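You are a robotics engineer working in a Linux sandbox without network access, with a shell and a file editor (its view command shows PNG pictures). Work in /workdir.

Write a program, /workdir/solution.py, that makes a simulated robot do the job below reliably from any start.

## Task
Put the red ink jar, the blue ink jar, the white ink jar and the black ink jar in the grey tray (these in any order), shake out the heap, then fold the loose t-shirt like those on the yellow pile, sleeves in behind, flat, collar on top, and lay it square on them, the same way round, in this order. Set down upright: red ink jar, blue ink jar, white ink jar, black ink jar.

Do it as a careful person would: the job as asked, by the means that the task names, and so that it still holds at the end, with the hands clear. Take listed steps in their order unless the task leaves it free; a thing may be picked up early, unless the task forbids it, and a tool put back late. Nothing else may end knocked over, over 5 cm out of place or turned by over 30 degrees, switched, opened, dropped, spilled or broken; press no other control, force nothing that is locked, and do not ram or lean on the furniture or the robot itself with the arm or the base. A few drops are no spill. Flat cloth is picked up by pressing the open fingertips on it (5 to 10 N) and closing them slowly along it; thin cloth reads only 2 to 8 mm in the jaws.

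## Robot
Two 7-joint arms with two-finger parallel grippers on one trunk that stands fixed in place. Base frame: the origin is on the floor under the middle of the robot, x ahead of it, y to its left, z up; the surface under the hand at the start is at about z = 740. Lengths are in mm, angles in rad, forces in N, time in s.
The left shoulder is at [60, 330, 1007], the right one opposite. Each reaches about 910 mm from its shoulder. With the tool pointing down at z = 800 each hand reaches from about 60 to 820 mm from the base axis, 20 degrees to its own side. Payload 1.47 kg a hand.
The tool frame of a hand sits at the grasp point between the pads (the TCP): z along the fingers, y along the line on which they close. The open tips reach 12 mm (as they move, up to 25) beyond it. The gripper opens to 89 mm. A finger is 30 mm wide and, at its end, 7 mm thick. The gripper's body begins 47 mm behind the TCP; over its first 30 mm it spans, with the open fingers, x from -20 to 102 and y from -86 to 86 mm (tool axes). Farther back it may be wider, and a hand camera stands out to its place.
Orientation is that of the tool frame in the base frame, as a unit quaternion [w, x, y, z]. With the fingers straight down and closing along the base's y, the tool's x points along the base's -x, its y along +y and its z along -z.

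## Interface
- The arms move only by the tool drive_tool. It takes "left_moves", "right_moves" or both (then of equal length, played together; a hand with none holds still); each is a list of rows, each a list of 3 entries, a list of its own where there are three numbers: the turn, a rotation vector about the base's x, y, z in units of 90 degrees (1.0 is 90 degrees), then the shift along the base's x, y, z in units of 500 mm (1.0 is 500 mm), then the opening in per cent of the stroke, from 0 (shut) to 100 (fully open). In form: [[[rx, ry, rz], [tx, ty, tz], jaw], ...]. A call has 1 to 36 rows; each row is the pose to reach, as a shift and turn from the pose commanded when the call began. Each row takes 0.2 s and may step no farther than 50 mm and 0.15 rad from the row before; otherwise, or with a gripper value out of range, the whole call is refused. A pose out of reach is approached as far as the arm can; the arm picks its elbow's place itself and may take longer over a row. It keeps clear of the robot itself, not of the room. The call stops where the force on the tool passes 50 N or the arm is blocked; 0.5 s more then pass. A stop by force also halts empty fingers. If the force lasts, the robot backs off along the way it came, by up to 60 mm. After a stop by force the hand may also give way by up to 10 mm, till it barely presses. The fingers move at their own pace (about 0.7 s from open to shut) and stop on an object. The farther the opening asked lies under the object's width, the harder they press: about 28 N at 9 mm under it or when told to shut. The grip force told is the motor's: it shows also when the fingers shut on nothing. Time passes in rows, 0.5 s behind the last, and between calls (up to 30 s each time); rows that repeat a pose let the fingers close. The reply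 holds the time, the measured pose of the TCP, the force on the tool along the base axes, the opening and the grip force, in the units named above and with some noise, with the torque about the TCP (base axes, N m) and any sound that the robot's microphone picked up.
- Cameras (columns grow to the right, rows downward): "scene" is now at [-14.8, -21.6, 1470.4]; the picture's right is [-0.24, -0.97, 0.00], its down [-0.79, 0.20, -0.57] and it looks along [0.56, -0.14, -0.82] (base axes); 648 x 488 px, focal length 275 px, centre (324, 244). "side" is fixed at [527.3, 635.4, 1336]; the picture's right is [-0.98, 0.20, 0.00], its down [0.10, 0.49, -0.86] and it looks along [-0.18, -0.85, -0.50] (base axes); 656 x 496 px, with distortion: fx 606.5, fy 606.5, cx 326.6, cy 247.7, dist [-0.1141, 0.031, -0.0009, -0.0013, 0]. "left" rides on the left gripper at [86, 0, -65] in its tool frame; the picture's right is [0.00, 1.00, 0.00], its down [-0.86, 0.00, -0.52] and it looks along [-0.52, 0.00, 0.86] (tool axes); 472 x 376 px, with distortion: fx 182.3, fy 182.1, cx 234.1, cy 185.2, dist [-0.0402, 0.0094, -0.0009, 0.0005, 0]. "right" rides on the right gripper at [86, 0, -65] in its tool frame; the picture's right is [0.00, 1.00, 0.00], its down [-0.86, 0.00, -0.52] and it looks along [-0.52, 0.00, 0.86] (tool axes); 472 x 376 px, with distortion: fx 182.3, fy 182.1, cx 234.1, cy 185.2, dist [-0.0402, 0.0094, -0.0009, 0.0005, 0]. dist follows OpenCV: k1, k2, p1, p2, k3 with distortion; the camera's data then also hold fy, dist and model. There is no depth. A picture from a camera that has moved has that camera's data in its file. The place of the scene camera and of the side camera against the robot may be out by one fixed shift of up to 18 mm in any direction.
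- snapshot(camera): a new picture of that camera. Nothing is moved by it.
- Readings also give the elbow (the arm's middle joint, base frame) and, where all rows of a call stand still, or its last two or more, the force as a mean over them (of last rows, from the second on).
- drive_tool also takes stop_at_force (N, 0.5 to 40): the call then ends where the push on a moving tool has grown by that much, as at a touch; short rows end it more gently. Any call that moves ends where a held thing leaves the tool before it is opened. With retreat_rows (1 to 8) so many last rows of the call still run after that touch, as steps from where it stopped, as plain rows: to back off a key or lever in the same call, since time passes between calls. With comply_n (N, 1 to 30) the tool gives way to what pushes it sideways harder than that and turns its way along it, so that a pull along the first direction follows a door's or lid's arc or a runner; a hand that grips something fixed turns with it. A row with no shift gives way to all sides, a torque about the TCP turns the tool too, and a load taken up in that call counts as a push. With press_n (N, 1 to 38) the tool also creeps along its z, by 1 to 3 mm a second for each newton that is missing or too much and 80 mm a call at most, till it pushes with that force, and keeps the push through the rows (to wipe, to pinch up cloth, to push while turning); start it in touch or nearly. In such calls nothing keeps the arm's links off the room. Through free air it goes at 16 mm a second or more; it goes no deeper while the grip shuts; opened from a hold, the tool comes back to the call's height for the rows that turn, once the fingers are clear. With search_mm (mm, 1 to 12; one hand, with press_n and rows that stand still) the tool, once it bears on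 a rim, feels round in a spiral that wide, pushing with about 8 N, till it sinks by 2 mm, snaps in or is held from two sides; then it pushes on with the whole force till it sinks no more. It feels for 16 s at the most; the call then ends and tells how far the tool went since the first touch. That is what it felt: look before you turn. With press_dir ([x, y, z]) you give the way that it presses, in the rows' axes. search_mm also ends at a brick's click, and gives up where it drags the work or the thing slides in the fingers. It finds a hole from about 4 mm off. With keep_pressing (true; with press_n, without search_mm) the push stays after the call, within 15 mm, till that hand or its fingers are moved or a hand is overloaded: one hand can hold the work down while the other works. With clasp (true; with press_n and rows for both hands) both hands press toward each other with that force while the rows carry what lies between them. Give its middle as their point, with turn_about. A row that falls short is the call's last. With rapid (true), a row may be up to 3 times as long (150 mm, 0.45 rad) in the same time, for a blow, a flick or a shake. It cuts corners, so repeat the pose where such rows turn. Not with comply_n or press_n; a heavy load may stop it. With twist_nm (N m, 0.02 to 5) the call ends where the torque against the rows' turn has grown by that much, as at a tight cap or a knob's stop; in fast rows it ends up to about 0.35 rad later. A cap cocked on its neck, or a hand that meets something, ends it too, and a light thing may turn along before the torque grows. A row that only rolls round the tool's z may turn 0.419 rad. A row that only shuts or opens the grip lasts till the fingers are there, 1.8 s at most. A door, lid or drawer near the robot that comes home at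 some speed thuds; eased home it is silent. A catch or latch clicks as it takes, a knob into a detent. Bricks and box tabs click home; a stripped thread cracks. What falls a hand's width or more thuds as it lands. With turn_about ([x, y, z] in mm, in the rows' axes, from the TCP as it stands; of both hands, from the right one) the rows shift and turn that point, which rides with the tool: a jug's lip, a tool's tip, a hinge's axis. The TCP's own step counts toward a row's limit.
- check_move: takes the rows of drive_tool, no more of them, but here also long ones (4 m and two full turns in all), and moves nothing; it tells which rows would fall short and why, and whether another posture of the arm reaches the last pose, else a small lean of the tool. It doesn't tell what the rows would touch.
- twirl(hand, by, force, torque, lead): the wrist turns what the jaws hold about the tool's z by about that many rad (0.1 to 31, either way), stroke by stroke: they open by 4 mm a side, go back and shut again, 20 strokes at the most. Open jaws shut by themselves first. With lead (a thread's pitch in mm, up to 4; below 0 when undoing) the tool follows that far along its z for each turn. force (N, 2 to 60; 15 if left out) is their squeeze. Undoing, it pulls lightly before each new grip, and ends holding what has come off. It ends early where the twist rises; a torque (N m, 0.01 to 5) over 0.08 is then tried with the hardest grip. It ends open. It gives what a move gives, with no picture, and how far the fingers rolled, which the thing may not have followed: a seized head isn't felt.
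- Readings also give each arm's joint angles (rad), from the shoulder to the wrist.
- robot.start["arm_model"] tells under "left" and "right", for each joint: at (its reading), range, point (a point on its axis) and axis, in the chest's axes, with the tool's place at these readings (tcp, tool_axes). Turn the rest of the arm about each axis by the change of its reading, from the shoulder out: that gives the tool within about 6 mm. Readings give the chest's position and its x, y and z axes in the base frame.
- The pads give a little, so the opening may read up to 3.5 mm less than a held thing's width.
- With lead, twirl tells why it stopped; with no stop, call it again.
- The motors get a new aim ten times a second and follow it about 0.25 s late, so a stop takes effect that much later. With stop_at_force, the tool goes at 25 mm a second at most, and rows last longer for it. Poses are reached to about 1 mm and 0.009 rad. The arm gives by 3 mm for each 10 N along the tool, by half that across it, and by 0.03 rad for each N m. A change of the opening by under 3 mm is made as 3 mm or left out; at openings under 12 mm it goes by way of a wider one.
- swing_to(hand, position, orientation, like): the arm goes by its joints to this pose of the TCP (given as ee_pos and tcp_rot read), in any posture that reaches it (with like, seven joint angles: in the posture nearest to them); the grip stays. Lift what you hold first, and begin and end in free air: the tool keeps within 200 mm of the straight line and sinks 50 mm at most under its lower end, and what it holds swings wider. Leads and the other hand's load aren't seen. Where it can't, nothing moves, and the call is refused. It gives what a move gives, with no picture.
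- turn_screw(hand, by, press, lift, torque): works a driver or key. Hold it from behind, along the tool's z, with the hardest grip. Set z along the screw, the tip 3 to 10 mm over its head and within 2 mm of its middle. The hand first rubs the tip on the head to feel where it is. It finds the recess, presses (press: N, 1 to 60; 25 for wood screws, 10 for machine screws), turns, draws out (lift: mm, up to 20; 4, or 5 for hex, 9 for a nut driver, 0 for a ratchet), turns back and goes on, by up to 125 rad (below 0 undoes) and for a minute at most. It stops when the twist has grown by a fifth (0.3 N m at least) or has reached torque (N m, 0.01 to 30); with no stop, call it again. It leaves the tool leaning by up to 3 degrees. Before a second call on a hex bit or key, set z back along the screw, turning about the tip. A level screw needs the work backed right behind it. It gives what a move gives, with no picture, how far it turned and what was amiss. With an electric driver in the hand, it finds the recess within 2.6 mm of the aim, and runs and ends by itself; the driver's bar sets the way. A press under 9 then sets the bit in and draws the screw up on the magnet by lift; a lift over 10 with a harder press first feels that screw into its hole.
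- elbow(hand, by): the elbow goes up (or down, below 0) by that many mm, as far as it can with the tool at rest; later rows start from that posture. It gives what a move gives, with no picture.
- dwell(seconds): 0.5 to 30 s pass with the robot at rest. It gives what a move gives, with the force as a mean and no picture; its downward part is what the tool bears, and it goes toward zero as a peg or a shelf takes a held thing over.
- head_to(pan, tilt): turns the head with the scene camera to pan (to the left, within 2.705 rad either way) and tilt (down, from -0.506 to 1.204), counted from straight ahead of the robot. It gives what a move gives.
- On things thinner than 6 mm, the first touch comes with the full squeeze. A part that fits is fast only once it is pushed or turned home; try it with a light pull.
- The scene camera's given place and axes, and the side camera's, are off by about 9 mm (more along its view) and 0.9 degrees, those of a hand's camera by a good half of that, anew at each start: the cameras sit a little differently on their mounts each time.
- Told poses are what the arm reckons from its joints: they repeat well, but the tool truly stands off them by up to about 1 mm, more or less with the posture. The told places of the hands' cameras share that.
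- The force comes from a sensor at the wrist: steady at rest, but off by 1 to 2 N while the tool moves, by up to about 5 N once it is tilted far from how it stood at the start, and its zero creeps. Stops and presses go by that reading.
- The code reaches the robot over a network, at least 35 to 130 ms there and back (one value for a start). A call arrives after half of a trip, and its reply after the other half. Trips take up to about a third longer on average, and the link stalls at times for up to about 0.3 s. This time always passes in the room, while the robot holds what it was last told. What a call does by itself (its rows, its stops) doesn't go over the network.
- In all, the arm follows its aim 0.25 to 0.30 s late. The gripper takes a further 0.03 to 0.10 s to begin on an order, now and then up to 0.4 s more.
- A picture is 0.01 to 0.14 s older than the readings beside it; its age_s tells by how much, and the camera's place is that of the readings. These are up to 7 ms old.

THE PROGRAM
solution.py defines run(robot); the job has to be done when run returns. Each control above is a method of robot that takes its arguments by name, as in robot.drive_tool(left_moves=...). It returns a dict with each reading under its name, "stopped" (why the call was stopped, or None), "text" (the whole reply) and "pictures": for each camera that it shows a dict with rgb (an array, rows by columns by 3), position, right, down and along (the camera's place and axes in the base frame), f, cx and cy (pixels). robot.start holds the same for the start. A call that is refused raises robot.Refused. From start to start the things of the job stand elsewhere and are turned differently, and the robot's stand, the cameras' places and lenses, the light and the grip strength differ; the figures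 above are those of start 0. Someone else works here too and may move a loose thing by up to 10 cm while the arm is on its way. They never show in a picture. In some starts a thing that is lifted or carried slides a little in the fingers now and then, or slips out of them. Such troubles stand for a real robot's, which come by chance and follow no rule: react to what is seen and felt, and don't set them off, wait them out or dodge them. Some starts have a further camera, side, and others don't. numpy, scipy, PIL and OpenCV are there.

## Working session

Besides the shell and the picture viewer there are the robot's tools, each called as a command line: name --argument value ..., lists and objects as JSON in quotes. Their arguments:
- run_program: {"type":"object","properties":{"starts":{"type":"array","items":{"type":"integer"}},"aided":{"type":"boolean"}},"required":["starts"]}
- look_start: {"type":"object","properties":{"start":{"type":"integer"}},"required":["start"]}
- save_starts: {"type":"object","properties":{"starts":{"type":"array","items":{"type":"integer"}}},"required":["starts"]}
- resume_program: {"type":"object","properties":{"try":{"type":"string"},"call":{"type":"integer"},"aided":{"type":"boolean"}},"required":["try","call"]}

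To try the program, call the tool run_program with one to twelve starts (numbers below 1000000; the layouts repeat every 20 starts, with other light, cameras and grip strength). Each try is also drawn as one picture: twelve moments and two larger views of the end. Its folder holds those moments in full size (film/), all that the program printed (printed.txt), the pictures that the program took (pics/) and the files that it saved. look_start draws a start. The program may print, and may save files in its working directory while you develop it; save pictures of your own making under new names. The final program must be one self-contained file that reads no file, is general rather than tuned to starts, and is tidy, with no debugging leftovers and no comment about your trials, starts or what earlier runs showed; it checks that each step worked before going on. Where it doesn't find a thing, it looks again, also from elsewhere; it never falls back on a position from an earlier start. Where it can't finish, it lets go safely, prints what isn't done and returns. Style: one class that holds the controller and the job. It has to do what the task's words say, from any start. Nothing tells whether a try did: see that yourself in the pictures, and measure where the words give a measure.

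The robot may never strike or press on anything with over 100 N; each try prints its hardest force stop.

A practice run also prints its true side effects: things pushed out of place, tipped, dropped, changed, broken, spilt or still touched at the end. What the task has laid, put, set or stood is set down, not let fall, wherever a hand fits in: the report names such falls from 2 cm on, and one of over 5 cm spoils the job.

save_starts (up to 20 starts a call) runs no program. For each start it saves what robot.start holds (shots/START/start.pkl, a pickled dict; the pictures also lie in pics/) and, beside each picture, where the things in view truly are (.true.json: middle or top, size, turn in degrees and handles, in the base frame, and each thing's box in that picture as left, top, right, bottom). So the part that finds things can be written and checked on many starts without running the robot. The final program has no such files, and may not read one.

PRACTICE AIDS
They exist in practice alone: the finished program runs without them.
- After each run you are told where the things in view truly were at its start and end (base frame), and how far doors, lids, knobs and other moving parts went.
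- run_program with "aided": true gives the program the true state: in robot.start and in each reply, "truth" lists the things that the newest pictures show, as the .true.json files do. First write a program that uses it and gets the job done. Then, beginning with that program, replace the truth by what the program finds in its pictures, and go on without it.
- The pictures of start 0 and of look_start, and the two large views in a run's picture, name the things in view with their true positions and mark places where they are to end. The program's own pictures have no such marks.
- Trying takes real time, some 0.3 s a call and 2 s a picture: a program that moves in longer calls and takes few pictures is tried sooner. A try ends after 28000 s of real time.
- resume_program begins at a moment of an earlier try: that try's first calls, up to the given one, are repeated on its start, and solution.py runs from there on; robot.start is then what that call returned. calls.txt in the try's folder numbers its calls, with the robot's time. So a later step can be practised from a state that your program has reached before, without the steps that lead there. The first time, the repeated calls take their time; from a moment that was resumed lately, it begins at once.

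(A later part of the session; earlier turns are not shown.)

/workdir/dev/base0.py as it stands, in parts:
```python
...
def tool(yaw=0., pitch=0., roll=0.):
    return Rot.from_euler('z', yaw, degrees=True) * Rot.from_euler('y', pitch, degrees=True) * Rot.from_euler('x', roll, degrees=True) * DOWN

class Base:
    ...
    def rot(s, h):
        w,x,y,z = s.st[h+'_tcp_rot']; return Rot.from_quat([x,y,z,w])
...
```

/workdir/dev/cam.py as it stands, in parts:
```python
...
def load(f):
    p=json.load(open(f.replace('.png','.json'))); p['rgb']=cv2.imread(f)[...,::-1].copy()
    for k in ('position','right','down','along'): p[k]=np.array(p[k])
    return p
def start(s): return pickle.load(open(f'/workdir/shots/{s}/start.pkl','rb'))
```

View /workdir/dev/m1.png

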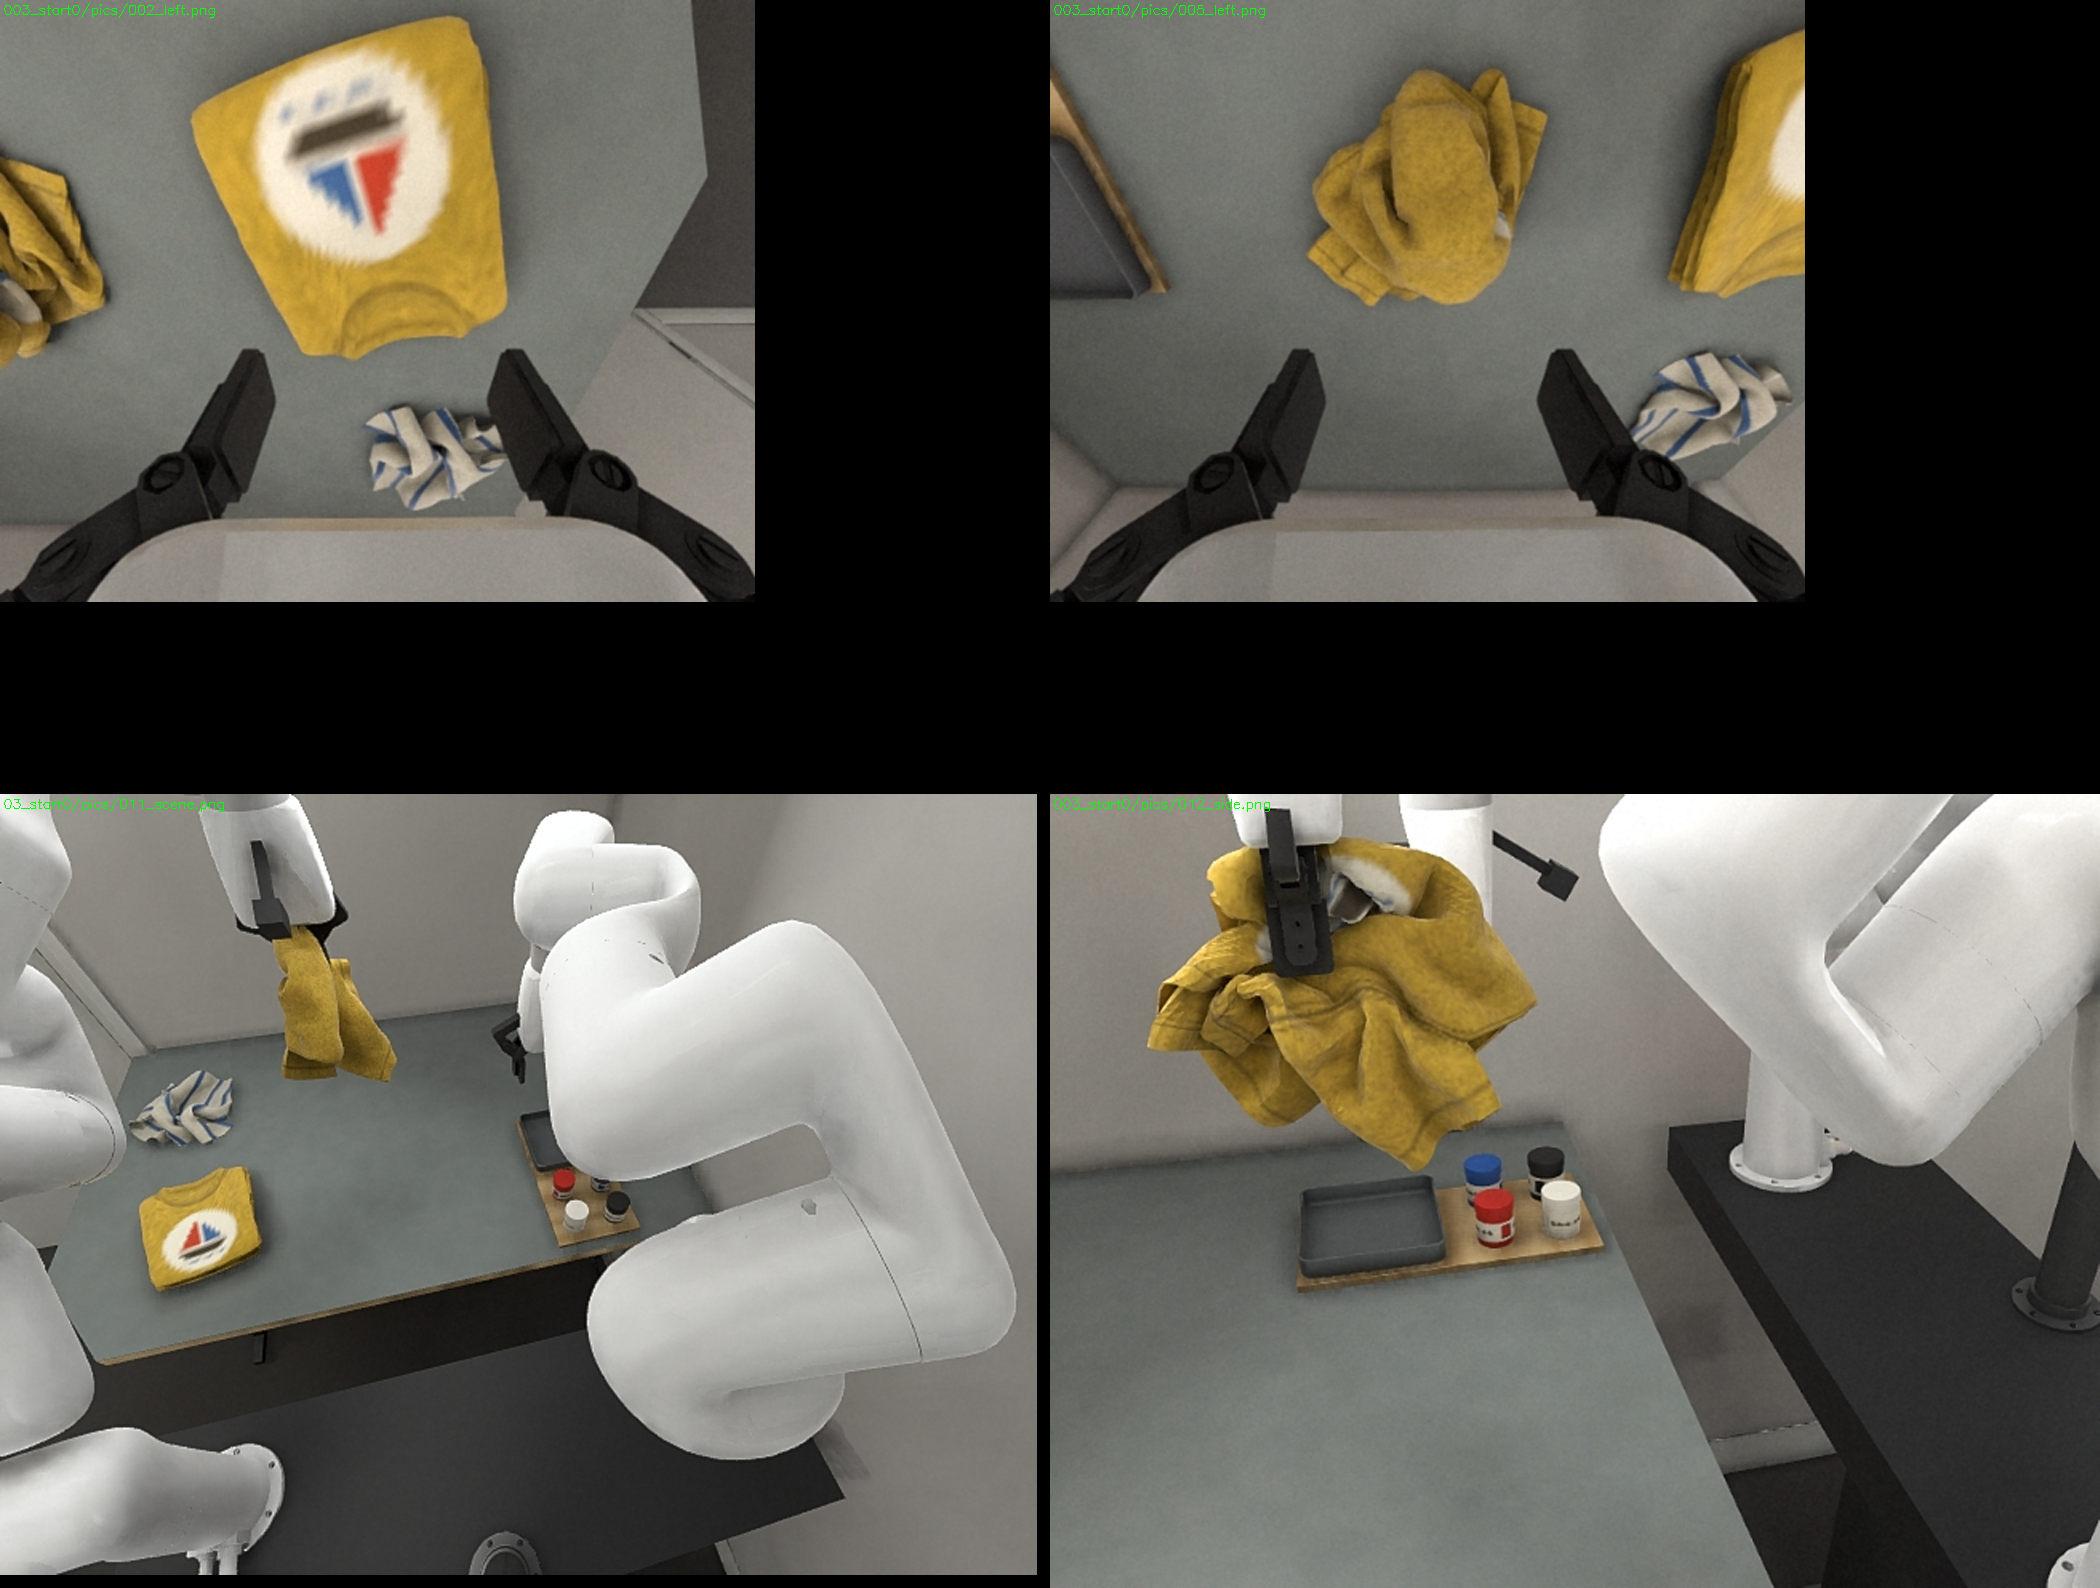

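```bash
cd /workdir/dev && cat > kin.py <<'E'
import numpy as np, pickle
from scipy.spatial.transform import Rotation as Rot
from scipy.optimize import least_squares
from base0 import tool
S=pickle.load(open('/workdir/shots/0/start.pkl','rb'))
CH=np.array([0,0,1007.])
def rod(a,t):
    K=np.array([[0,-a[2],a[1]],[a[2],0,-a[0]],[-a[1],a[0],0]]); return np.eye(3)+np.sin(t)*K+(1-np.cos(t))*K@K
def fk(h,q,full=False):
    m=S['arm_model'][h]; R=np.eye(3); t=np.zeros(3); P=[];A=[]
    for i in range(7):
        a=np.array(m['axis'][i]); a=a/np.linalg.norm(a); p=np.array(m['point'][i])
        P.append(R@p+t+CH); A.append(R@a)
        Ri=rod(a,q[i]-m['at'][i]); t=t+R@(p-Ri@p); R=R@Ri
    pos=R@np.array(m['tcp'])+t+CH; M=R@np.array(m['tool_axes']).T
    return (pos,M,np.array(P),np.array(A)) if full else (pos,M)
def ik(h,pos,rot,q0,it=60):
    q=np.array(q0,float); rg=np.array(S['arm_model'][h]['range']); T=rot.as_matrix()
    for _ in range(it):
        p,M,P,A=fk(h,q,True)
        e=np.r_[(pos-p)/300, Rot.from_matrix(T@M.T).as_rotvec()]
        if np.linalg.norm(e)<1e-3: break
        J=np.r_[np.cross(A,p-P).T/300, A.T]
        dq=J.T@np.linalg.solve(J@J.T+0.003*np.eye(6),e)
        q=np.clip(q+dq*min(1,0.4/np.abs(dq).max()),rg[:,0],rg[:,1])
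    return q,np.linalg.norm(e[:3])*300,np.linalg.norm(e[3:])
if __name__=='__main__':
    print(fk('left',[1.621, -0.401, -1.738, 2.122, -0.475, 1.004, -3.002]))
    for h in ('left','right'):
        q=[0,0,0,1.3,0,1.3,0]; print(h,fk(h,q,True)[:3])
    for pitch,z in ((0,755),(20,755),(35,755),(0,1000),(0,1100),(45,1200),(45,1300),(60,1400),(90,1400),(90,1500)):
        out=[]
        for y in (-300,-200,-100,0,100,200,300,500):
            az=np.degrees(np.arctan2(y-330,500)); q=[-np.radians(az),0,0,1.3,0,1.3,0]; best=None
            for x in range(300,950,20):
                az=np.degrees(np.arctan2(y-330,x-60))
                q2,ep,er=ik('left',np.array([x,y,z]),tool(az,-pitch)*Rot.from_euler('z',np.pi),q)
                if ep<2 and er<0.01: best=x; q=q2
            out.append((y,best))
        print(pitch,z,out)
E
time python3 kin.py
```

```text
(array([520.50738829, 429.4971127 , 900.45311053]), array([[-9.99999353e-01, -1.00264218e-03, -6.69595324e-04],
       [-1.00326654e-03,  9.99999187e-01,  9.32662219e-04],
       [ 6.68779593e-04,  9.33333399e-04, -9.99999386e-01]]))
left (array([ 614.15319563,  330.03563686, 1293.89284981]), array([[ 8.56978183e-01, -2.00010938e-05,  5.15352723e-01],
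       [-2.73561186e-05, -1.00000012e+00,  6.67989697e-06],
       [ 5.15352843e-01, -1.98225762e-05, -8.56978215e-01]]), array([[  60.        ,  330.        , 1007.        ],
       [  60.        ,  330.        , 1007.        ],
       [  60.05961661,  329.9881085 , 1300.03743158],
       [ 112.45398043,  329.97408232, 1300.01636777],
       [ 421.81505024,  330.00356993, 1466.31657106],
       [ 421.81505024,  330.00356993, 1466.31657106],
       [ 536.95334842,  329.98969622, 1422.26816472]]))
right (array([ 614.21365598, -330.12590856, 1294.16609215]), array([[ 8.56792467e-01, -4.52510911e-06,  5.15661491e-01],
       [ 5.90169001e-07, -1.00000002e+00, -9.64609197e-06],
       [ 5.15661516e-01,  8.60496329e-06, -8.56792464e-01]]), array([[  60.        , -330.        , 1007.        ],
       [  60.        , -330.        , 1007.        ],
       [  59.97492758, -330.03603819, 1300.06145784],
       [ 112.48936947, -330.05591014, 1300.00670008],
       [ 421.8185065 , -330.02173268, 1466.32667427],
       [ 421.8185065 , -330.02173268, 1466.32667427],
       [ 536.92907795, -330.03943462, 1422.49043326]]))
0 755 [(-300, 420), (-200, 540), (-100, 640), (0, 700), (100, 740), (200, 760), (300, 780), (500, 760)]
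20 755 [(-300, 560), (-200, 660), (-100, 740), (0, 780), (100, 820), (200, 840), (300, 860), (500, 840)]
35 755 [(-300, 620), (-200, 720), (-100, 780), (0, 840), (100, 860), (200, 880), (300, 900), (500, 880)]
0 1000 [(-300, 320), (-200, 480), (-100, 580), (0, 640), (100, 700), (200, 720), (300, 740), (500, 720)]
0 1100 [(-300, None), (-200, 400), (-100, 520), (0, 580), (100, 640), (200, 660), (300, 680), (500, 660)]
45 1200 [(-300, 540), (-200, 640), (-100, 720), (0, 780), (100, 820), (200, 840), (300, 840), (500, 840)]
45 1300 [(-300, 420), (-200, 560), (-100, 640), (0, 700), (100, 740), (200, 780), (300, 780), (500, 760)]
60 1400 [(-300, 400), (-200, 540), (-100, 640), (0, 700), (100, 740), (200, 760), (300, 780), (500, 760)]
90 1400 [(-300, 560), (-200, 660), (-100, 740), (0, 800), (100, 840), (200, 860), (300, 860), (500, 840)]
90 1500 [(-300, 460), (-200, 580), (-100, 660), (0, 720), (100, 760), (200, 780), (300, 800), (500, 780)]
real	0m17.492s
user	0m17.455s
sys	0m0.113s
```

```bash
cd /workdir && cat > dev/base1.py <<'E'
import numpy as np, cv2, time, pickle
from scipy.spatial.transform import Rotation as Rot

DOWN = Rot.from_quat([0, 1, 0, 0])
HANDS = ('left', 'right')
def orient(yaw, lx, ly):
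    return Rot.from_rotvec([ly, -lx, 0], degrees=True) * Rot.from_euler('z', yaw, degrees=True) * DOWN

class Base:
    """pose = x y z yaw leanx leany jaw(mm)"""
    def __init__(s, robot):
        s.robot = robot; s.st = dict(robot.start); s.t0 = time.time()
        s.yaw = {h: 150. for h in HANDS}
        for h in HANDS:
            q = s.st[h+'_joint angles']
            s.yaw[h] = 180 + np.degrees(np.arctan2(s.pos(h)[1]-(330 if h=='left' else -330), s.pos(h)[0]-60) + (q[6] if h=='left' else -q[6]))
        s.jaw = {h: (0. if s.st[h+'_grip_force'] > 10 else s.st[h+'_opening']) for h in HANDS}
        s.truth = {}
        s.take(robot.start)
    def take(s, r):
        s.st.update(r)
        for t in r.get('truth', []): s.truth[t['name']] = t
        return r
    def pos(s, h): return np.array(s.st[h+'_ee_pos'], float)
    def rot(s, h):
        w,x,y,z = s.st[h+'_tcp_rot']; return Rot.from_quat([x,y,z,w])
    def pose(s, h):
        R = s.rot(h); z = R.apply([0,0,1]); n = np.hypot(z[0], z[1])
        lean = z[:2]/max(n,1e-9)*np.degrees(np.arctan2(n, -z[2]))
        yaw = (orient(0,*lean).inv()*R).as_rotvec(degrees=True)[2]*-1
        yaw = s.yaw[h] + (yaw-s.yaw[h]+180) % 360 - 180
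        return np.r_[s.pos(h), yaw, lean, s.jaw[h]]
    def force(s,h): return np.array(s.st[h+'_ft_force'],float)
    def log(s, msg=''):
        print(f"[{s.st['time_s']:.1f} w{time.time()-s.t0:.0f}] {msg}", *[f"| {h[0].upper()} {s.pose(h)[:6].round(1).tolist()} F{s.force(h).round(1).tolist()} o{s.st[h+'_opening']} g{s.st[h+'_grip_force']}" for h in HANDS], s.st.get('stopped') or '', flush=True)
    def snap(s, *cams):
        for cam in cams:
            r = s.take(s.robot.snapshot(camera=cam))
        t = s.truth.get('yellow t-shirt')
        if t: print('   truth', {k:v for k,v in t.items() if k in ('own_corners','neck','lies_open','top_z')})
        return r['pictures'][cam]
    def play(s, tracks, **kw):
        n = len(next(iter(tracks.values())))
        for a in range(0, n, 36):
            args = {}
            for h, tr in tracks.items():
                p0, r0 = s.pos(h), s.rot(h)
                args[h+'_moves'] = [[((orient(*p[3:6])*r0.inv()).as_rotvec()/(np.pi/2)).tolist(), ((p[:3]-p0)/500).tolist(), float(np.clip(p[6]/0.89,0,100))] for p in tr[a:a+36]]
                s.jaw[h] = tr[a:a+36][-1][6]; s.yaw[h] = tr[a:a+36][-1][3]
            r = s.take(s.robot.drive_tool(**args, **kw))
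            if r['stopped']: break
        return r
    def move(s, step=45., hold=0, **kw):
        """left=/right= : list of waypoint dicts(p=,z=,d=,yaw=,lean=,jaw=,n=)"""
        W = {h: kw.pop(h) for h in HANDS if h in kw}
        W = {h: (w if isinstance(w, list) else [w]) for h,w in W.items()}
        turn = 7.5*(3 if kw.get('rapid') else 1)
        cur = {h: s.pose(h) for h in W}
        tracks = {h: [] for h in W}
        for k in range(len(next(iter(W.values())))):
            nxt = {}; n = 1
            for h in W:
                w = W[h][k]; p = cur[h].copy()
                if 'p' in w: p[:len(w['p'])] = w['p']
                if 'z' in w: p[2] = w['z']
                if 'd' in w: p[:3] += w['d']
                if 'yaw' in w: p[3] = w['yaw']
                if 'lean' in w: p[4:6] = w['lean']
                if 'jaw' in w: p[6] = w['jaw']
                nxt[h] = p; d = p-cur[h]
                n = max(n, w.get('n',1), int(np.ceil(max(np.linalg.norm(d[:3])/step, np.linalg.norm(d[3:6])/turn)-1e-6)))
            for h in W: tracks[h] += [cur[h]+(nxt[h]-cur[h])*i/n for i in range(1,n+1)]
            cur = nxt
        for h in W: tracks[h] += [tracks[h][-1]]*hold
        return s.play(tracks, **kw)
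    def both(s, l, r, **kw): return s.move(left=l, right=r, **kw)
    def one(s, h, w, **kw): return s.move(**{h: w}, **kw)
    def wait(s, t): return s.take(s.robot.dwell(seconds=t))
D = dict
E
cat > dev/exp.py <<'E'
def pinch(s, h, xy, yaw, jaw=45, z=775):
    s.one(h, [D(p=[*xy, 860], yaw=yaw, jaw=jaw, lean=(0,0)), D(z=z)]); s.log('above')
    s.one(h, D(z=750), stop_at_force=4); s.log('touch')
    s.one(h, D(jaw=0, n=6), press_n=7); s.log('shut')

def run(robot):
    s = Base(robot)
    key = round(s.pos('right')[0])
    s.log('start')
    s.take(robot.head_to(pan=0.1, tilt=0.8))
    if key == 408:   # start 0: both sleeves
        s.both(D(p=[480,200,950], yaw=90), D(p=[580,-30,950], yaw=150), step=140, rapid=True); s.log('look')
        s.snap('left','right')
        pinch(s, 'right', (598,2), 150)
        s.one('right', D(p=[580,-80,850]))
        pinch(s, 'left', (480,178), 100)
        s.both([D(p=[500,250,1000]), D(p=[500,260,1200],lean=(40,0))], [D(p=[500,-100,1000]), D(p=[500,-130,1200],lean=(40,0))]); s.log('up')
        s.snap('scene','side')
        s.both(D(d=[0,70,0]), D(d=[0,-70,0]), stop_at_force=4); s.log('stretch')
        s.snap('scene','side')
    elif key == 353:  # start 4: one sleeve, lift high, drag
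        s.both(D(p=[480,200,950], yaw=90), D(p=[400,-330,1000]), step=140, rapid=True); s.log('look')
        pinch(s, 'left', (480,165), 60)
        s.one('left', [D(p=[520,80,1000]), D(p=[550,50,1400],lean=(60,0))]); s.log('up')
        s.snap('scene','side')
        s.one('left', [D(d=[0,0,-100]), D(d=[0,0,100])]*2, step=140, rapid=True); s.log('shaken')
        s.snap('scene','side')
    elif key == 468:  # start 1: shallow pinch at the top
        s.one('left', [D(p=[570,110,900], yaw=90, jaw=50), D(z=835), D(jaw=0,n=4)]); s.log('shut')
        s.one('left', [D(p=[550,80,1000]), D(p=[550,50,1400],lean=(60,0))]); s.log('up')
        s.snap('scene','side')
        s.one('left', [D(d=[0,0,-100]), D(d=[0,0,100])]*2, step=140, rapid=True); s.log('shaken')
        s.snap('scene','side')
    else:  # tips against the table
        s.one('right', D(p=[450,-250,950]), step=140, rapid=True); s.snap('right')
        s.one('right', D(p=[450,-250,950], yaw=90), step=140, rapid=True); s.snap('right'); s.log('turn')
        s.one('right', D(p=[450,-250,950], yaw=180), step=140, rapid=True); s.snap('right'); s.log('turn')
        s.one('right', D(p=[450,-250,950], yaw=270), step=140, rapid=True); s.snap('right'); s.log('turn')
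        s.one('right', D(p=[700,-150,900], yaw=180), step=140, rapid=True)
        for jaw in (89,75,60,45,30,15,0):
            s.one('right', D(p=[700,-150,775], jaw=jaw),hold=3)
            s.one('right', D(z=745), stop_at_force=4); s.wait(0.5); s.log(f'touch {jaw}')
            s.snap('right')
            s.one('right', D(z=775))
        s.one('right', D(jaw=45),hold=3)
        s.one('right', D(z=745), stop_at_force=4); s.log('touch')
        r = s.one('right', D(jaw=0, n=6), press_n=7); s.log('shut'); print(r['text'])
        s.one('right', D(z=900))
E
cat dev/base1.py dev/exp.py > solution.py
```

```text
(no output)
```

run_program --starts '[0,4,1,6]' --aided true

```text
start 0: the program ran to its end; ended at 25 s after 17 calls; force stops 0; side effects: print tee is still touched; picture: runs/004_start0/film.png
truly, at the start (base frame, mm): red ink jar middle [425.0, -236.0, 774.0], turned -179.0 degrees; jar tray top [556.0, -273.0, 753.0], turned -89.0 degrees; blue ink jar middle [427.0, -316.0, 774.0], turned -139.0 degrees; white ink jar middle [353.0, -237.0, 774.0], turned -99.0 degrees; black ink jar middle [355.0, -317.0, 774.0], turned -59.0 degrees; yellow t-shirt middle [539.0, 93.0, 772.0], its own corners (two of the hem, then the upper outer ends) [[460.0, 89.0, 741.0], [532.0, 97.0, 741.0], [588.0, -5.0, 741.0], [484.0, 170.0, 741.0]], the middle of its top edge [623.0, 71.0, 745.0], 21% lying open; jar board middle [476.0, -275.0, 744.0], turned -89.0 degrees; grey tray middle [556.0, -273.0, 761.0], turned -89.0 degrees
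truly, at the end (base frame, mm): red ink jar middle [425.0, -236.0, 774.0], turned -179.0 degrees; jar tray top [556.0, -273.0, 753.0], turned -89.0 degrees; blue ink jar middle [427.0, -316.0, 774.0], turned -139.0 degrees; white ink jar middle [353.0, -237.0, 774.0], turned -99.0 degrees; black ink jar middle [355.0, -317.0, 774.0], turned -59.0 degrees; yellow t-shirt middle [491.0, 62.0, 969.0], its own corners (two of the hem, then the upper outer ends) [[496.0, 197.0, 776.0], [479.0, -96.0, 815.0], [498.0, -114.0, 1083.0], [504.0, 257.0, 1085.0]], the middle of its top edge [539.0, 51.0, 958.0], 21% lying open; folded yellow t-shirt middle [509.0, 425.0, 771.0], turned -74.0 degrees; folded yellow t-shirt middle [518.0, 437.0, 750.0], turned -77.0 degrees; grey tray middle [556.0, -273.0, 761.0], turned -89.0 degrees; jar board middle [476.0, -275.0, 744.0], turned -89.0 degrees
 -29.5, 949.5, 149.9, 0.0, 0.0] F[0.1, -0.2, -0.1] o88.9 g0.1 
   truth {'top_z': 851.0, 'own_corners': [[460.0, 89.0, 741.0], [532.0, 97.0, 741.0], [588.0, -5.0, 741.0], [484.0, 170.0, 741.0]], 'lies_open': 0.21, 'neck': [623.0, 71.0, 745.0]}
[6.2 w13] above | L [480.3, 199.0, 950.4, 89.9, 0.2, 0.1] F[-0.2, 0.1, -0.2] o88.9 g0.2 | R [597.5, 1.6, 774.7, 150.0, -0.1, -0.1] F[0.0, -0.1, 0.3] o44.3 g0.0 
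[7.7 w25] touch | L [480.3, 199.0, 950.4, 89.9, 0.2, 0.1] F[0.0, 0.2, -0.2] o88.9 g0.1 | R [598.7, 2.0, 766.0, 149.9, -0.1, 0.0] F[0.0, -0.3, 1.7] o44.6 g0.3 stopped in row 1 (right hand): the force on the tool changed by as much as was asked; the commanded pose now lies on the row's line, as far along as the tool got
[11.1 w58] shut | L [480.2, 199.0, 950.4, 89.9, 0.2, 0.1] F[-0.1, 0.1, 0.0] o88.9 g0.1 | R [599.1, 3.1, 766.9, 150.1, 0.2, 0.3] F[-0.5, -0.2, 7.5] o4.7 g28.5 
[14.9 w96] above | L [479.7, 179.1, 774.8, 99.8, -0.1, 0.1] F[0.1, -0.2, -0.2] o44.6 g0.1 | R [578.7, -81.6, 845.1, 150.1, -0.1, 0.0] F[-0.1, 0.0, -0.4] o4.7 g28.2 
[16.3 w106] touch | L [481.1, 178.8, 765.7, 99.8, -0.0, 0.2] F[-0.2, 0.3, 1.1] o44.6 g0.2 | R [578.7, -81.6, 845.1, 150.1, -0.1, 0.0] F[0.0, 0.0, -0.3] o4.7 g28.0 stopped in row 1 (left hand): the force on the tool changed by as much as was asked; the commanded pose now lies on the row's line, as far along as the tool got
[19.5 w132] shut | L [482.5, 179.0, 766.5, 100.1, 0.4, -0.2] F[0.5, 0.2, 6.5] o3.6 g23.2 | R [578.6, -81.6, 845.1, 150.1, -0.1, 0.0] F[0.0, -0.1, -0.4] o4.7 g27.9 
[22.2 w160] up | L [497.4, 255.5, 1103.7, 100.1, 21.3, -0.1] F[-1.1, 0.4, 1.0] o3.6 g22.8 | R [498.4, -113.6, 1104.6, 150.7, 20.9, 0.1] F[-0.5, 1.6, 1.3] o4.7 g28.3 stopped in row 11 (right hand): the arm was blocked (forearm on something outside); the commanded pose is now the measured one
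   truth {'top_z': 1102.0, 'own_corners': [[493.0, 194.0, 773.0], [483.0, -94.0, 811.0], [503.0, -113.0, 1084.0], [504.0, 246.0, 1084.0]], 'lies_open': 0.21, 'neck': [540.0, 44.0, 951.0]}
[24.5 w183] stretch | L [496.9, 266.9, 1098.6, 100.1, 20.4, 0.0] F[0.0, 0.3, -0.8] o3.6 g22.9 | R [494.4, -114.8, 1102.5, 152.0, 21.1, -1.0] F[0.5, 0.6, 0.7] o4.7 g27.5 stopped in row 1 (right hand): the arm was blocked (forearm on something outside); the commanded pose is now the measured one
   truth {'top_z': 1101.0, 'own_corners': [[496.0, 197.0, 776.0], [479.0, -96.0, 815.0], [498.0, -114.0, 1083.0], [504.0, 257.0, 1085.0]], 'lies_open': 0.21, 'neck': [539.0, 51.0, 958.0]}

start 4: the program ran to its end; ended at 18 s after 11 calls; force stops 0; side effects: print tee is still touched; picture: runs/004_start4/film.png
truly, at the start (base frame, mm): red ink jar middle [450.0, -224.0, 774.0], turned -156.0 degrees; jar tray top [585.0, -207.0, 753.0], turned -66.0 degrees; blue ink jar middle [483.0, -297.0, 774.0], turned -116.0 degrees; white ink jar middle [385.0, -254.0, 774.0], turned -76.0 degrees; black ink jar middle [418.0, -327.0, 774.0], turned -36.0 degrees; yellow t-shirt middle [533.0, 75.0, 772.0], its own corners (two of the hem, then the upper outer ends) [[612.0, 80.0, 741.0], [540.0, 71.0, 741.0], [484.0, 173.0, 741.0], [588.0, -2.0, 741.0]], the middle of its top edge [449.0, 97.0, 745.0], 20% lying open; grey tray middle [585.0, -207.0, 761.0], turned -66.0 degrees; jar board middle [512.0, -240.0, 744.0], turned -66.0 degrees
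truly, at the end (base frame, mm): red ink jar middle [450.0, -224.0, 774.0], turned -156.0 degrees; jar tray top [585.0, -207.0, 753.0], turned -66.0 degrees; blue ink jar middle [483.0, -297.0, 774.0], turned -116.0 degrees; white ink jar middle [385.0, -254.0, 774.0], turned -76.0 degrees; black ink jar middle [418.0, -327.0, 774.0], turned -36.0 degrees; yellow t-shirt middle [556.0, 36.0, 1142.0], its own corners (two of the hem, then the upper outer ends) [[492.0, 9.0, 922.0], [561.0, -16.0, 1080.0], [565.0, 56.0, 1389.0], [561.0, 50.0, 941.0]], the middle of its top edge [640.0, 2.0, 1167.0], 11% lying open; jar board middle [512.0, -240.0, 744.0], turned -66.0 degrees; grey tray middle [585.0, -207.0, 761.0], turned -66.0 degrees
[0.0 w0] start | L [490.1, 8.2, 1047.2, 0.0, 0.1, 0.2] F[0.0, 0.0, 0.0] o88.8 g0.2 | R [353.2, -298.9, 1102.7, 0.1, -0.0, 0.1] F[0.0, 0.0, 0.0] o88.8 g0.1 
[2.6 w3] look | L [479.9, 199.6, 950.1, 90.2, -0.2, 0.3] F[-0.4, 0.0, 0.2] o88.8 g0.0 | R [399.9, -330.6, 999.5, 0.1, -0.2, 0.2] F[0.2, -0.3, -0.6] o88.8 g0.0 
[4.5 w8] above | L [479.6, 164.5, 774.3, 59.7, -0.1, -0.1] F[0.2, 0.0, 0.3] o44.9 g0.0 | R [399.9, -330.3, 999.9, 0.1, 0.0, 0.0] F[0.3, -0.1, 0.0] o88.8 g0.0 
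[5.8 w17] touch | L [480.1, 165.3, 766.3, 59.9, 0.1, -0.2] F[-0.2, 0.5, 1.6] o44.9 g0.3 | R [399.8, -330.3, 1000.0, 0.1, -0.0, 0.1] F[0.0, 0.1, 0.0] o88.8 g0.1 stopped in row 1 (left hand): the force on the tool changed by as much as was asked; the commanded pose now lies on the row's line, as far along as the tool got
[13.2 w85] shut | L [482.2, 164.5, 767.2, 59.9, 0.5, -0.5] F[0.6, -1.1, 7.1] o6.3 g5.2 | R [399.8, -330.4, 999.9, 0.1, -0.0, 0.1] F[0.1, 0.0, 0.0] o88.8 g0.1 
[16.8 w115] up | L [548.0, 50.7, 1396.4, 60.0, 59.5, 0.4] F[-0.2, 0.2, -1.0] o5.6 g3.4 | R [400.0, -330.3, 999.9, 0.1, 0.0, 0.0] F[0.2, 0.1, -0.2] o88.8 g0.1 
   truth {'top_z': 1401.0, 'own_corners': [[623.0, 30.0, 937.0], [581.0, 64.0, 1087.0], [565.0, 54.0, 1387.0], [519.0, 31.0, 943.0]], 'lies_open': 0.09, 'neck': [627.0, 45.0, 1161.0]}
[18.3 w129] shaken | L [550.9, 52.3, 1393.7, 60.0, 59.3, 0.6] F[2.2, 0.6, -2.4] o5.6 g3.5 | R [400.8, -330.3, 999.7, 0.1, 0.0, 0.0] F[0.4, -0.1, -0.6] o88.8 g0.1 
   truth {'top_z': 1402.0, 'own_corners': [[492.0, 8.0, 922.0], [560.0, -16.0, 1079.0], [565.0, 56.0, 1389.0], [561.0, 50.0, 941.0]], 'lies_open': 0.11, 'neck': [641.0, 0.0, 1167.0]}

start 1: the program ran to its end; ended at 31 s after 8 calls; force stops 0; side effects: print tee is still touched; picture: runs/004_start1/film.png
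truly, at the start (base frame, mm): red ink jar middle [438.0, -223.0, 774.0], turned 175.0 degrees; jar tray top [564.0, -274.0, 753.0], turned -95.0 degrees; blue ink jar middle [431.0, -303.0, 774.0], turned -145.0 degrees; white ink jar middle [366.0, -217.0, 774.0], turned -105.0 degrees; black ink jar middle [359.0, -297.0, 774.0], turned -65.0 degrees; yellow t-shirt middle [539.0, 93.0, 772.0], its own corners (two of the hem, then the upper outer ends) [[460.0, 89.0, 741.0], [532.0, 97.0, 741.0], [588.0, -5.0, 741.0], [484.0, 170.0, 741.0]], the middle of its top edge [623.0, 71.0, 745.0], 21% lying open; jar board middle [484.0, -267.0, 744.0], turned -95.0 degrees; grey tray middle [564.0, -274.0, 761.0], turned -95.0 degrees
truly, at the end (base frame, mm): red ink jar middle [438.0, -223.0, 774.0], turned 175.0 degrees; jar tray top [564.0, -274.0, 753.0], turned -95.0 degrees; blue ink jar middle [431.0, -303.0, 774.0], turned -145.0 degrees; white ink jar middle [366.0, -217.0, 774.0], turned -105.0 degrees; black ink jar middle [359.0, -297.0, 774.0], turned -65.0 degrees; yellow t-shirt middle [575.0, 50.0, 1251.0], its own corners (two of the hem, then the upper outer ends) [[549.0, 9.0, 1172.0], [596.0, -1.0, 1233.0], [618.0, 104.0, 1152.0], [630.0, 38.0, 1082.0]], the middle of its top edge [555.0, 136.0, 1152.0], 13% lying open; jar board middle [484.0, -267.0, 744.0], turned -95.0 degrees; grey tray middle [564.0, -274.0, 761.0], turned -95.0 degrees
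[0.0 w0] start | L [462.5, 15.9, 1077.4, 0.0, 0.1, -0.1] F[0.0, 0.0, 0.0] o88.7 g0.1 | R [468.1, -407.1, 1081.2, 0.0, 0.0, 0.0] F[0.0, 0.0, 0.0] o88.7 g0.2 
[25.1 w158] shut | L [569.7, 109.9, 834.8, 90.0, 0.1, -0.1] F[0.0, -0.1, 0.3] o4.7 g6.8 | R [468.1, -407.2, 1081.2, 0.0, 0.0, 0.0] F[-0.1, 0.0, 0.1] o88.7 g0.1 
[28.5 w189] up | L [550.8, 50.0, 1400.4, 89.9, 59.7, 0.1] F[0.6, -0.3, 0.0] o4.7 g6.6 | R [468.1, -407.2, 1081.1, 0.0, 0.0, 0.0] F[0.0, -0.2, 0.0] o88.7 g0.0 
   truth {'top_z': 1400.0, 'own_corners': [[570.0, -12.0, 1183.0], [611.0, 13.0, 1240.0], [621.0, 86.0, 1156.0], [586.0, 11.0, 1092.0]], 'lies_open': 0.13, 'neck': [588.0, 148.0, 1162.0]}
[30.3 w204] shaken | L [553.1, 49.5, 1397.2, 89.8, 59.8, -0.0] F[1.8, -1.2, -2.5] o4.7 g6.6 | R [469.2, -406.7, 1080.8, 0.1, 0.0, 0.0] F[0.4, 0.5, 0.4] o88.7 g0.1 
   truth {'top_z': 1400.0, 'own_corners': [[551.0, 1.0, 1175.0], [596.0, 1.0, 1237.0], [619.0, 101.0, 1155.0], [634.0, 36.0, 1088.0]], 'lies_open': 0.13, 'neck': [550.0, 135.0, 1156.0]}

start 6: the program ran to its end; ended at 58 s after 49 calls; force stops 0; side effects: none; picture: runs/004_start6/film.png
truly, at the start (base frame, mm): red ink jar middle [443.0, -209.0, 774.0], turned 170.0 degrees; jar tray top [564.0, -271.0, 753.0], turned -100.0 degrees; blue ink jar middle [429.0, -288.0, 774.0], turned -150.0 degrees; white ink jar middle [372.0, -196.0, 774.0], turned -110.0 degrees; black ink jar middle [358.0, -275.0, 774.0], turned -70.0 degrees; yellow t-shirt middle [533.0, 75.0, 772.0], its own corners (two of the hem, then the upper outer ends) [[612.0, 79.0, 741.0], [540.0, 71.0, 741.0], [484.0, 173.0, 741.0], [588.0, -2.0, 741.0]], the middle of its top edge [449.0, 97.0, 745.0], 20% lying open; jar board middle [485.0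, -257.0, 744.0], turned -100.0 degrees; grey tray middle [564.0, -271.0, 761.0], turned -100.0 degrees
truly, at the end (base frame, mm): red ink jar middle [443.0, -209.0, 774.0], turned 170.0 degrees; jar tray top [564.0, -271.0, 753.0], turned -100.0 degrees; blue ink jar middle [429.0, -288.0, 774.0], turned -150.0 degrees; white ink jar middle [372.0, -196.0, 774.0], turned -110.0 degrees; black ink jar middle [358.0, -275.0, 774.0], turned -70.0 degrees; yellow t-shirt middle [533.0, 75.0, 772.0], its own corners (two of the hem, then the upper outer ends) [[612.0, 79.0, 741.0], [540.0, 71.0, 741.0], [484.0, 173.0, 741.0], [588.0, -2.0, 741.0]], the middle of its top edge [449.0, 97.0, 745.0], 20% lying open; grey tray middle [564.0, -271.0, 761.0], turned -100.0 degrees; jar board middle [485.0, -257.0, 744.0], turned -100.0 degrees
540.0, 71.0, 741.0], [484.0, 173.0, 741.0], [588.0, -2.0, 741.0]], 'lies_open': 0.2, 'neck': [449.0, 97.0, 745.0]}
[34.6 w50] touch 30 | L [461.6, 27.8, 1101.8, 0.0, 0.0, 0.1] F[-0.1, 0.1, 0.2] o88.8 g0.1 | R [700.1, -150.6, 765.4, 179.8, -0.8, 0.1] F[0.2, -0.2, 0.5] o30.1 g0.0 
   truth {'top_z': 851.0, 'own_corners': [[612.0, 79.0, 741.0], [540.0, 71.0, 741.0], [484.0, 173.0, 741.0], [588.0, -2.0, 741.0]], 'lies_open': 0.2, 'neck': [449.0, 97.0, 745.0]}
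[39.5 w58] touch 15 | L [461.6, 27.8, 1101.8, 0.0, 0.0, 0.1] F[0.1, 0.2, 0.1] o88.8 g0.0 | R [701.1, -150.0, 765.7, 179.8, -0.8, 0.1] F[0.3, 0.1, 0.5] o14.7 g0.1 
   truth {'top_z': 851.0, 'own_corners': [[612.0, 79.0, 741.0], [540.0, 71.0, 741.0], [484.0, 173.0, 741.0], [588.0, -2.0, 741.0]], 'lies_open': 0.2, 'neck': [449.0, 97.0, 745.0]}
[44.9 w67] touch 0 | L [461.6, 27.8, 1101.8, 0.0, 0.0, 0.1] F[-0.1, 0.2, 0.0] o88.8 g0.0 | R [700.2, -149.9, 764.7, 179.8, -0.8, 0.1] F[0.3, 0.0, 0.4] o0.0 g18.7 
   truth {'top_z': 851.0, 'own_corners': [[612.0, 79.0, 741.0], [540.0, 71.0, 741.0], [484.0, 173.0, 741.0], [588.0, -2.0, 741.0]], 'lies_open': 0.2, 'neck': [449.0, 97.0, 745.0]}
[49.2 w73] touch | L [461.6, 27.8, 1101.9, 0.0, 0.0, 0.1] F[0.1, 0.2, 0.0] o88.8 g0.1 | R [700.6, -149.9, 763.9, 179.7, -0.8, 0.1] F[-0.2, 0.3, 0.8] o45.1 g0.8 stopped in row 1 (right hand): the force on the tool changed by as much as was asked; the commanded pose now lies on the row's line, as far along as the tool got
[56.8 w83] shut | L [461.4, 27.8, 1101.9, 0.0, 0.0, 0.1] F[-0.2, 0.0, 0.2] o88.8 g0.0 | R [700.7, -149.7, 764.6, 179.5, -0.7, 0.0] F[0.1, 0.0, 6.0] o0.0 g8.5 
time_s: 56.8
left_ee_pos: [461.4, 27.8, 1101.9]
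left_tcp_rot: [0.0, 0.0, 1.0, 0.001]
left_ft_force: [-0.2, 0.0, 0.2]
left_mean force: [0.03, 0.08, 0.04]
left_ft_torque: [0.0, -0.03, 0.01]
left_opening: 88.8
left_grip_force: 0.0
left_joint angles: [0.445, 0.096, 0.215, 1.541, -0.021, 1.506, -2.482]
left_elbow: [127.1, 286.1, 1293.9]
right_ee_pos: [700.7, -149.7, 764.6]
right_tcp_rot: [0.0, 1.0, -0.004, -0.006]
right_ft_force: [0.1, 0.0, 6.0]
right_mean force: [-0.83, -0.37, 7.07]
right_ft_torque: [-0.03, -0.11, 0.01]
right_opening: 0.0
right_grip_force: 8.5
right_joint angles: [0.12, 0.941, 0.234, 1.239, -0.222, 0.997, 0.389]
right_elbow: [324.0, -286.0, 1138.1]
right joints allow a turn about the tool's z of: [2.967, -3.665]
chest position: [-0.2, 0.0, 1007.1]
chest axes: [[1.0, 0.0, 0.0001], [0.0, 1.0, 0.0], [-0.0001, 0.0, 1.0]]
head pan, tilt: [0.101, 0.798]
```

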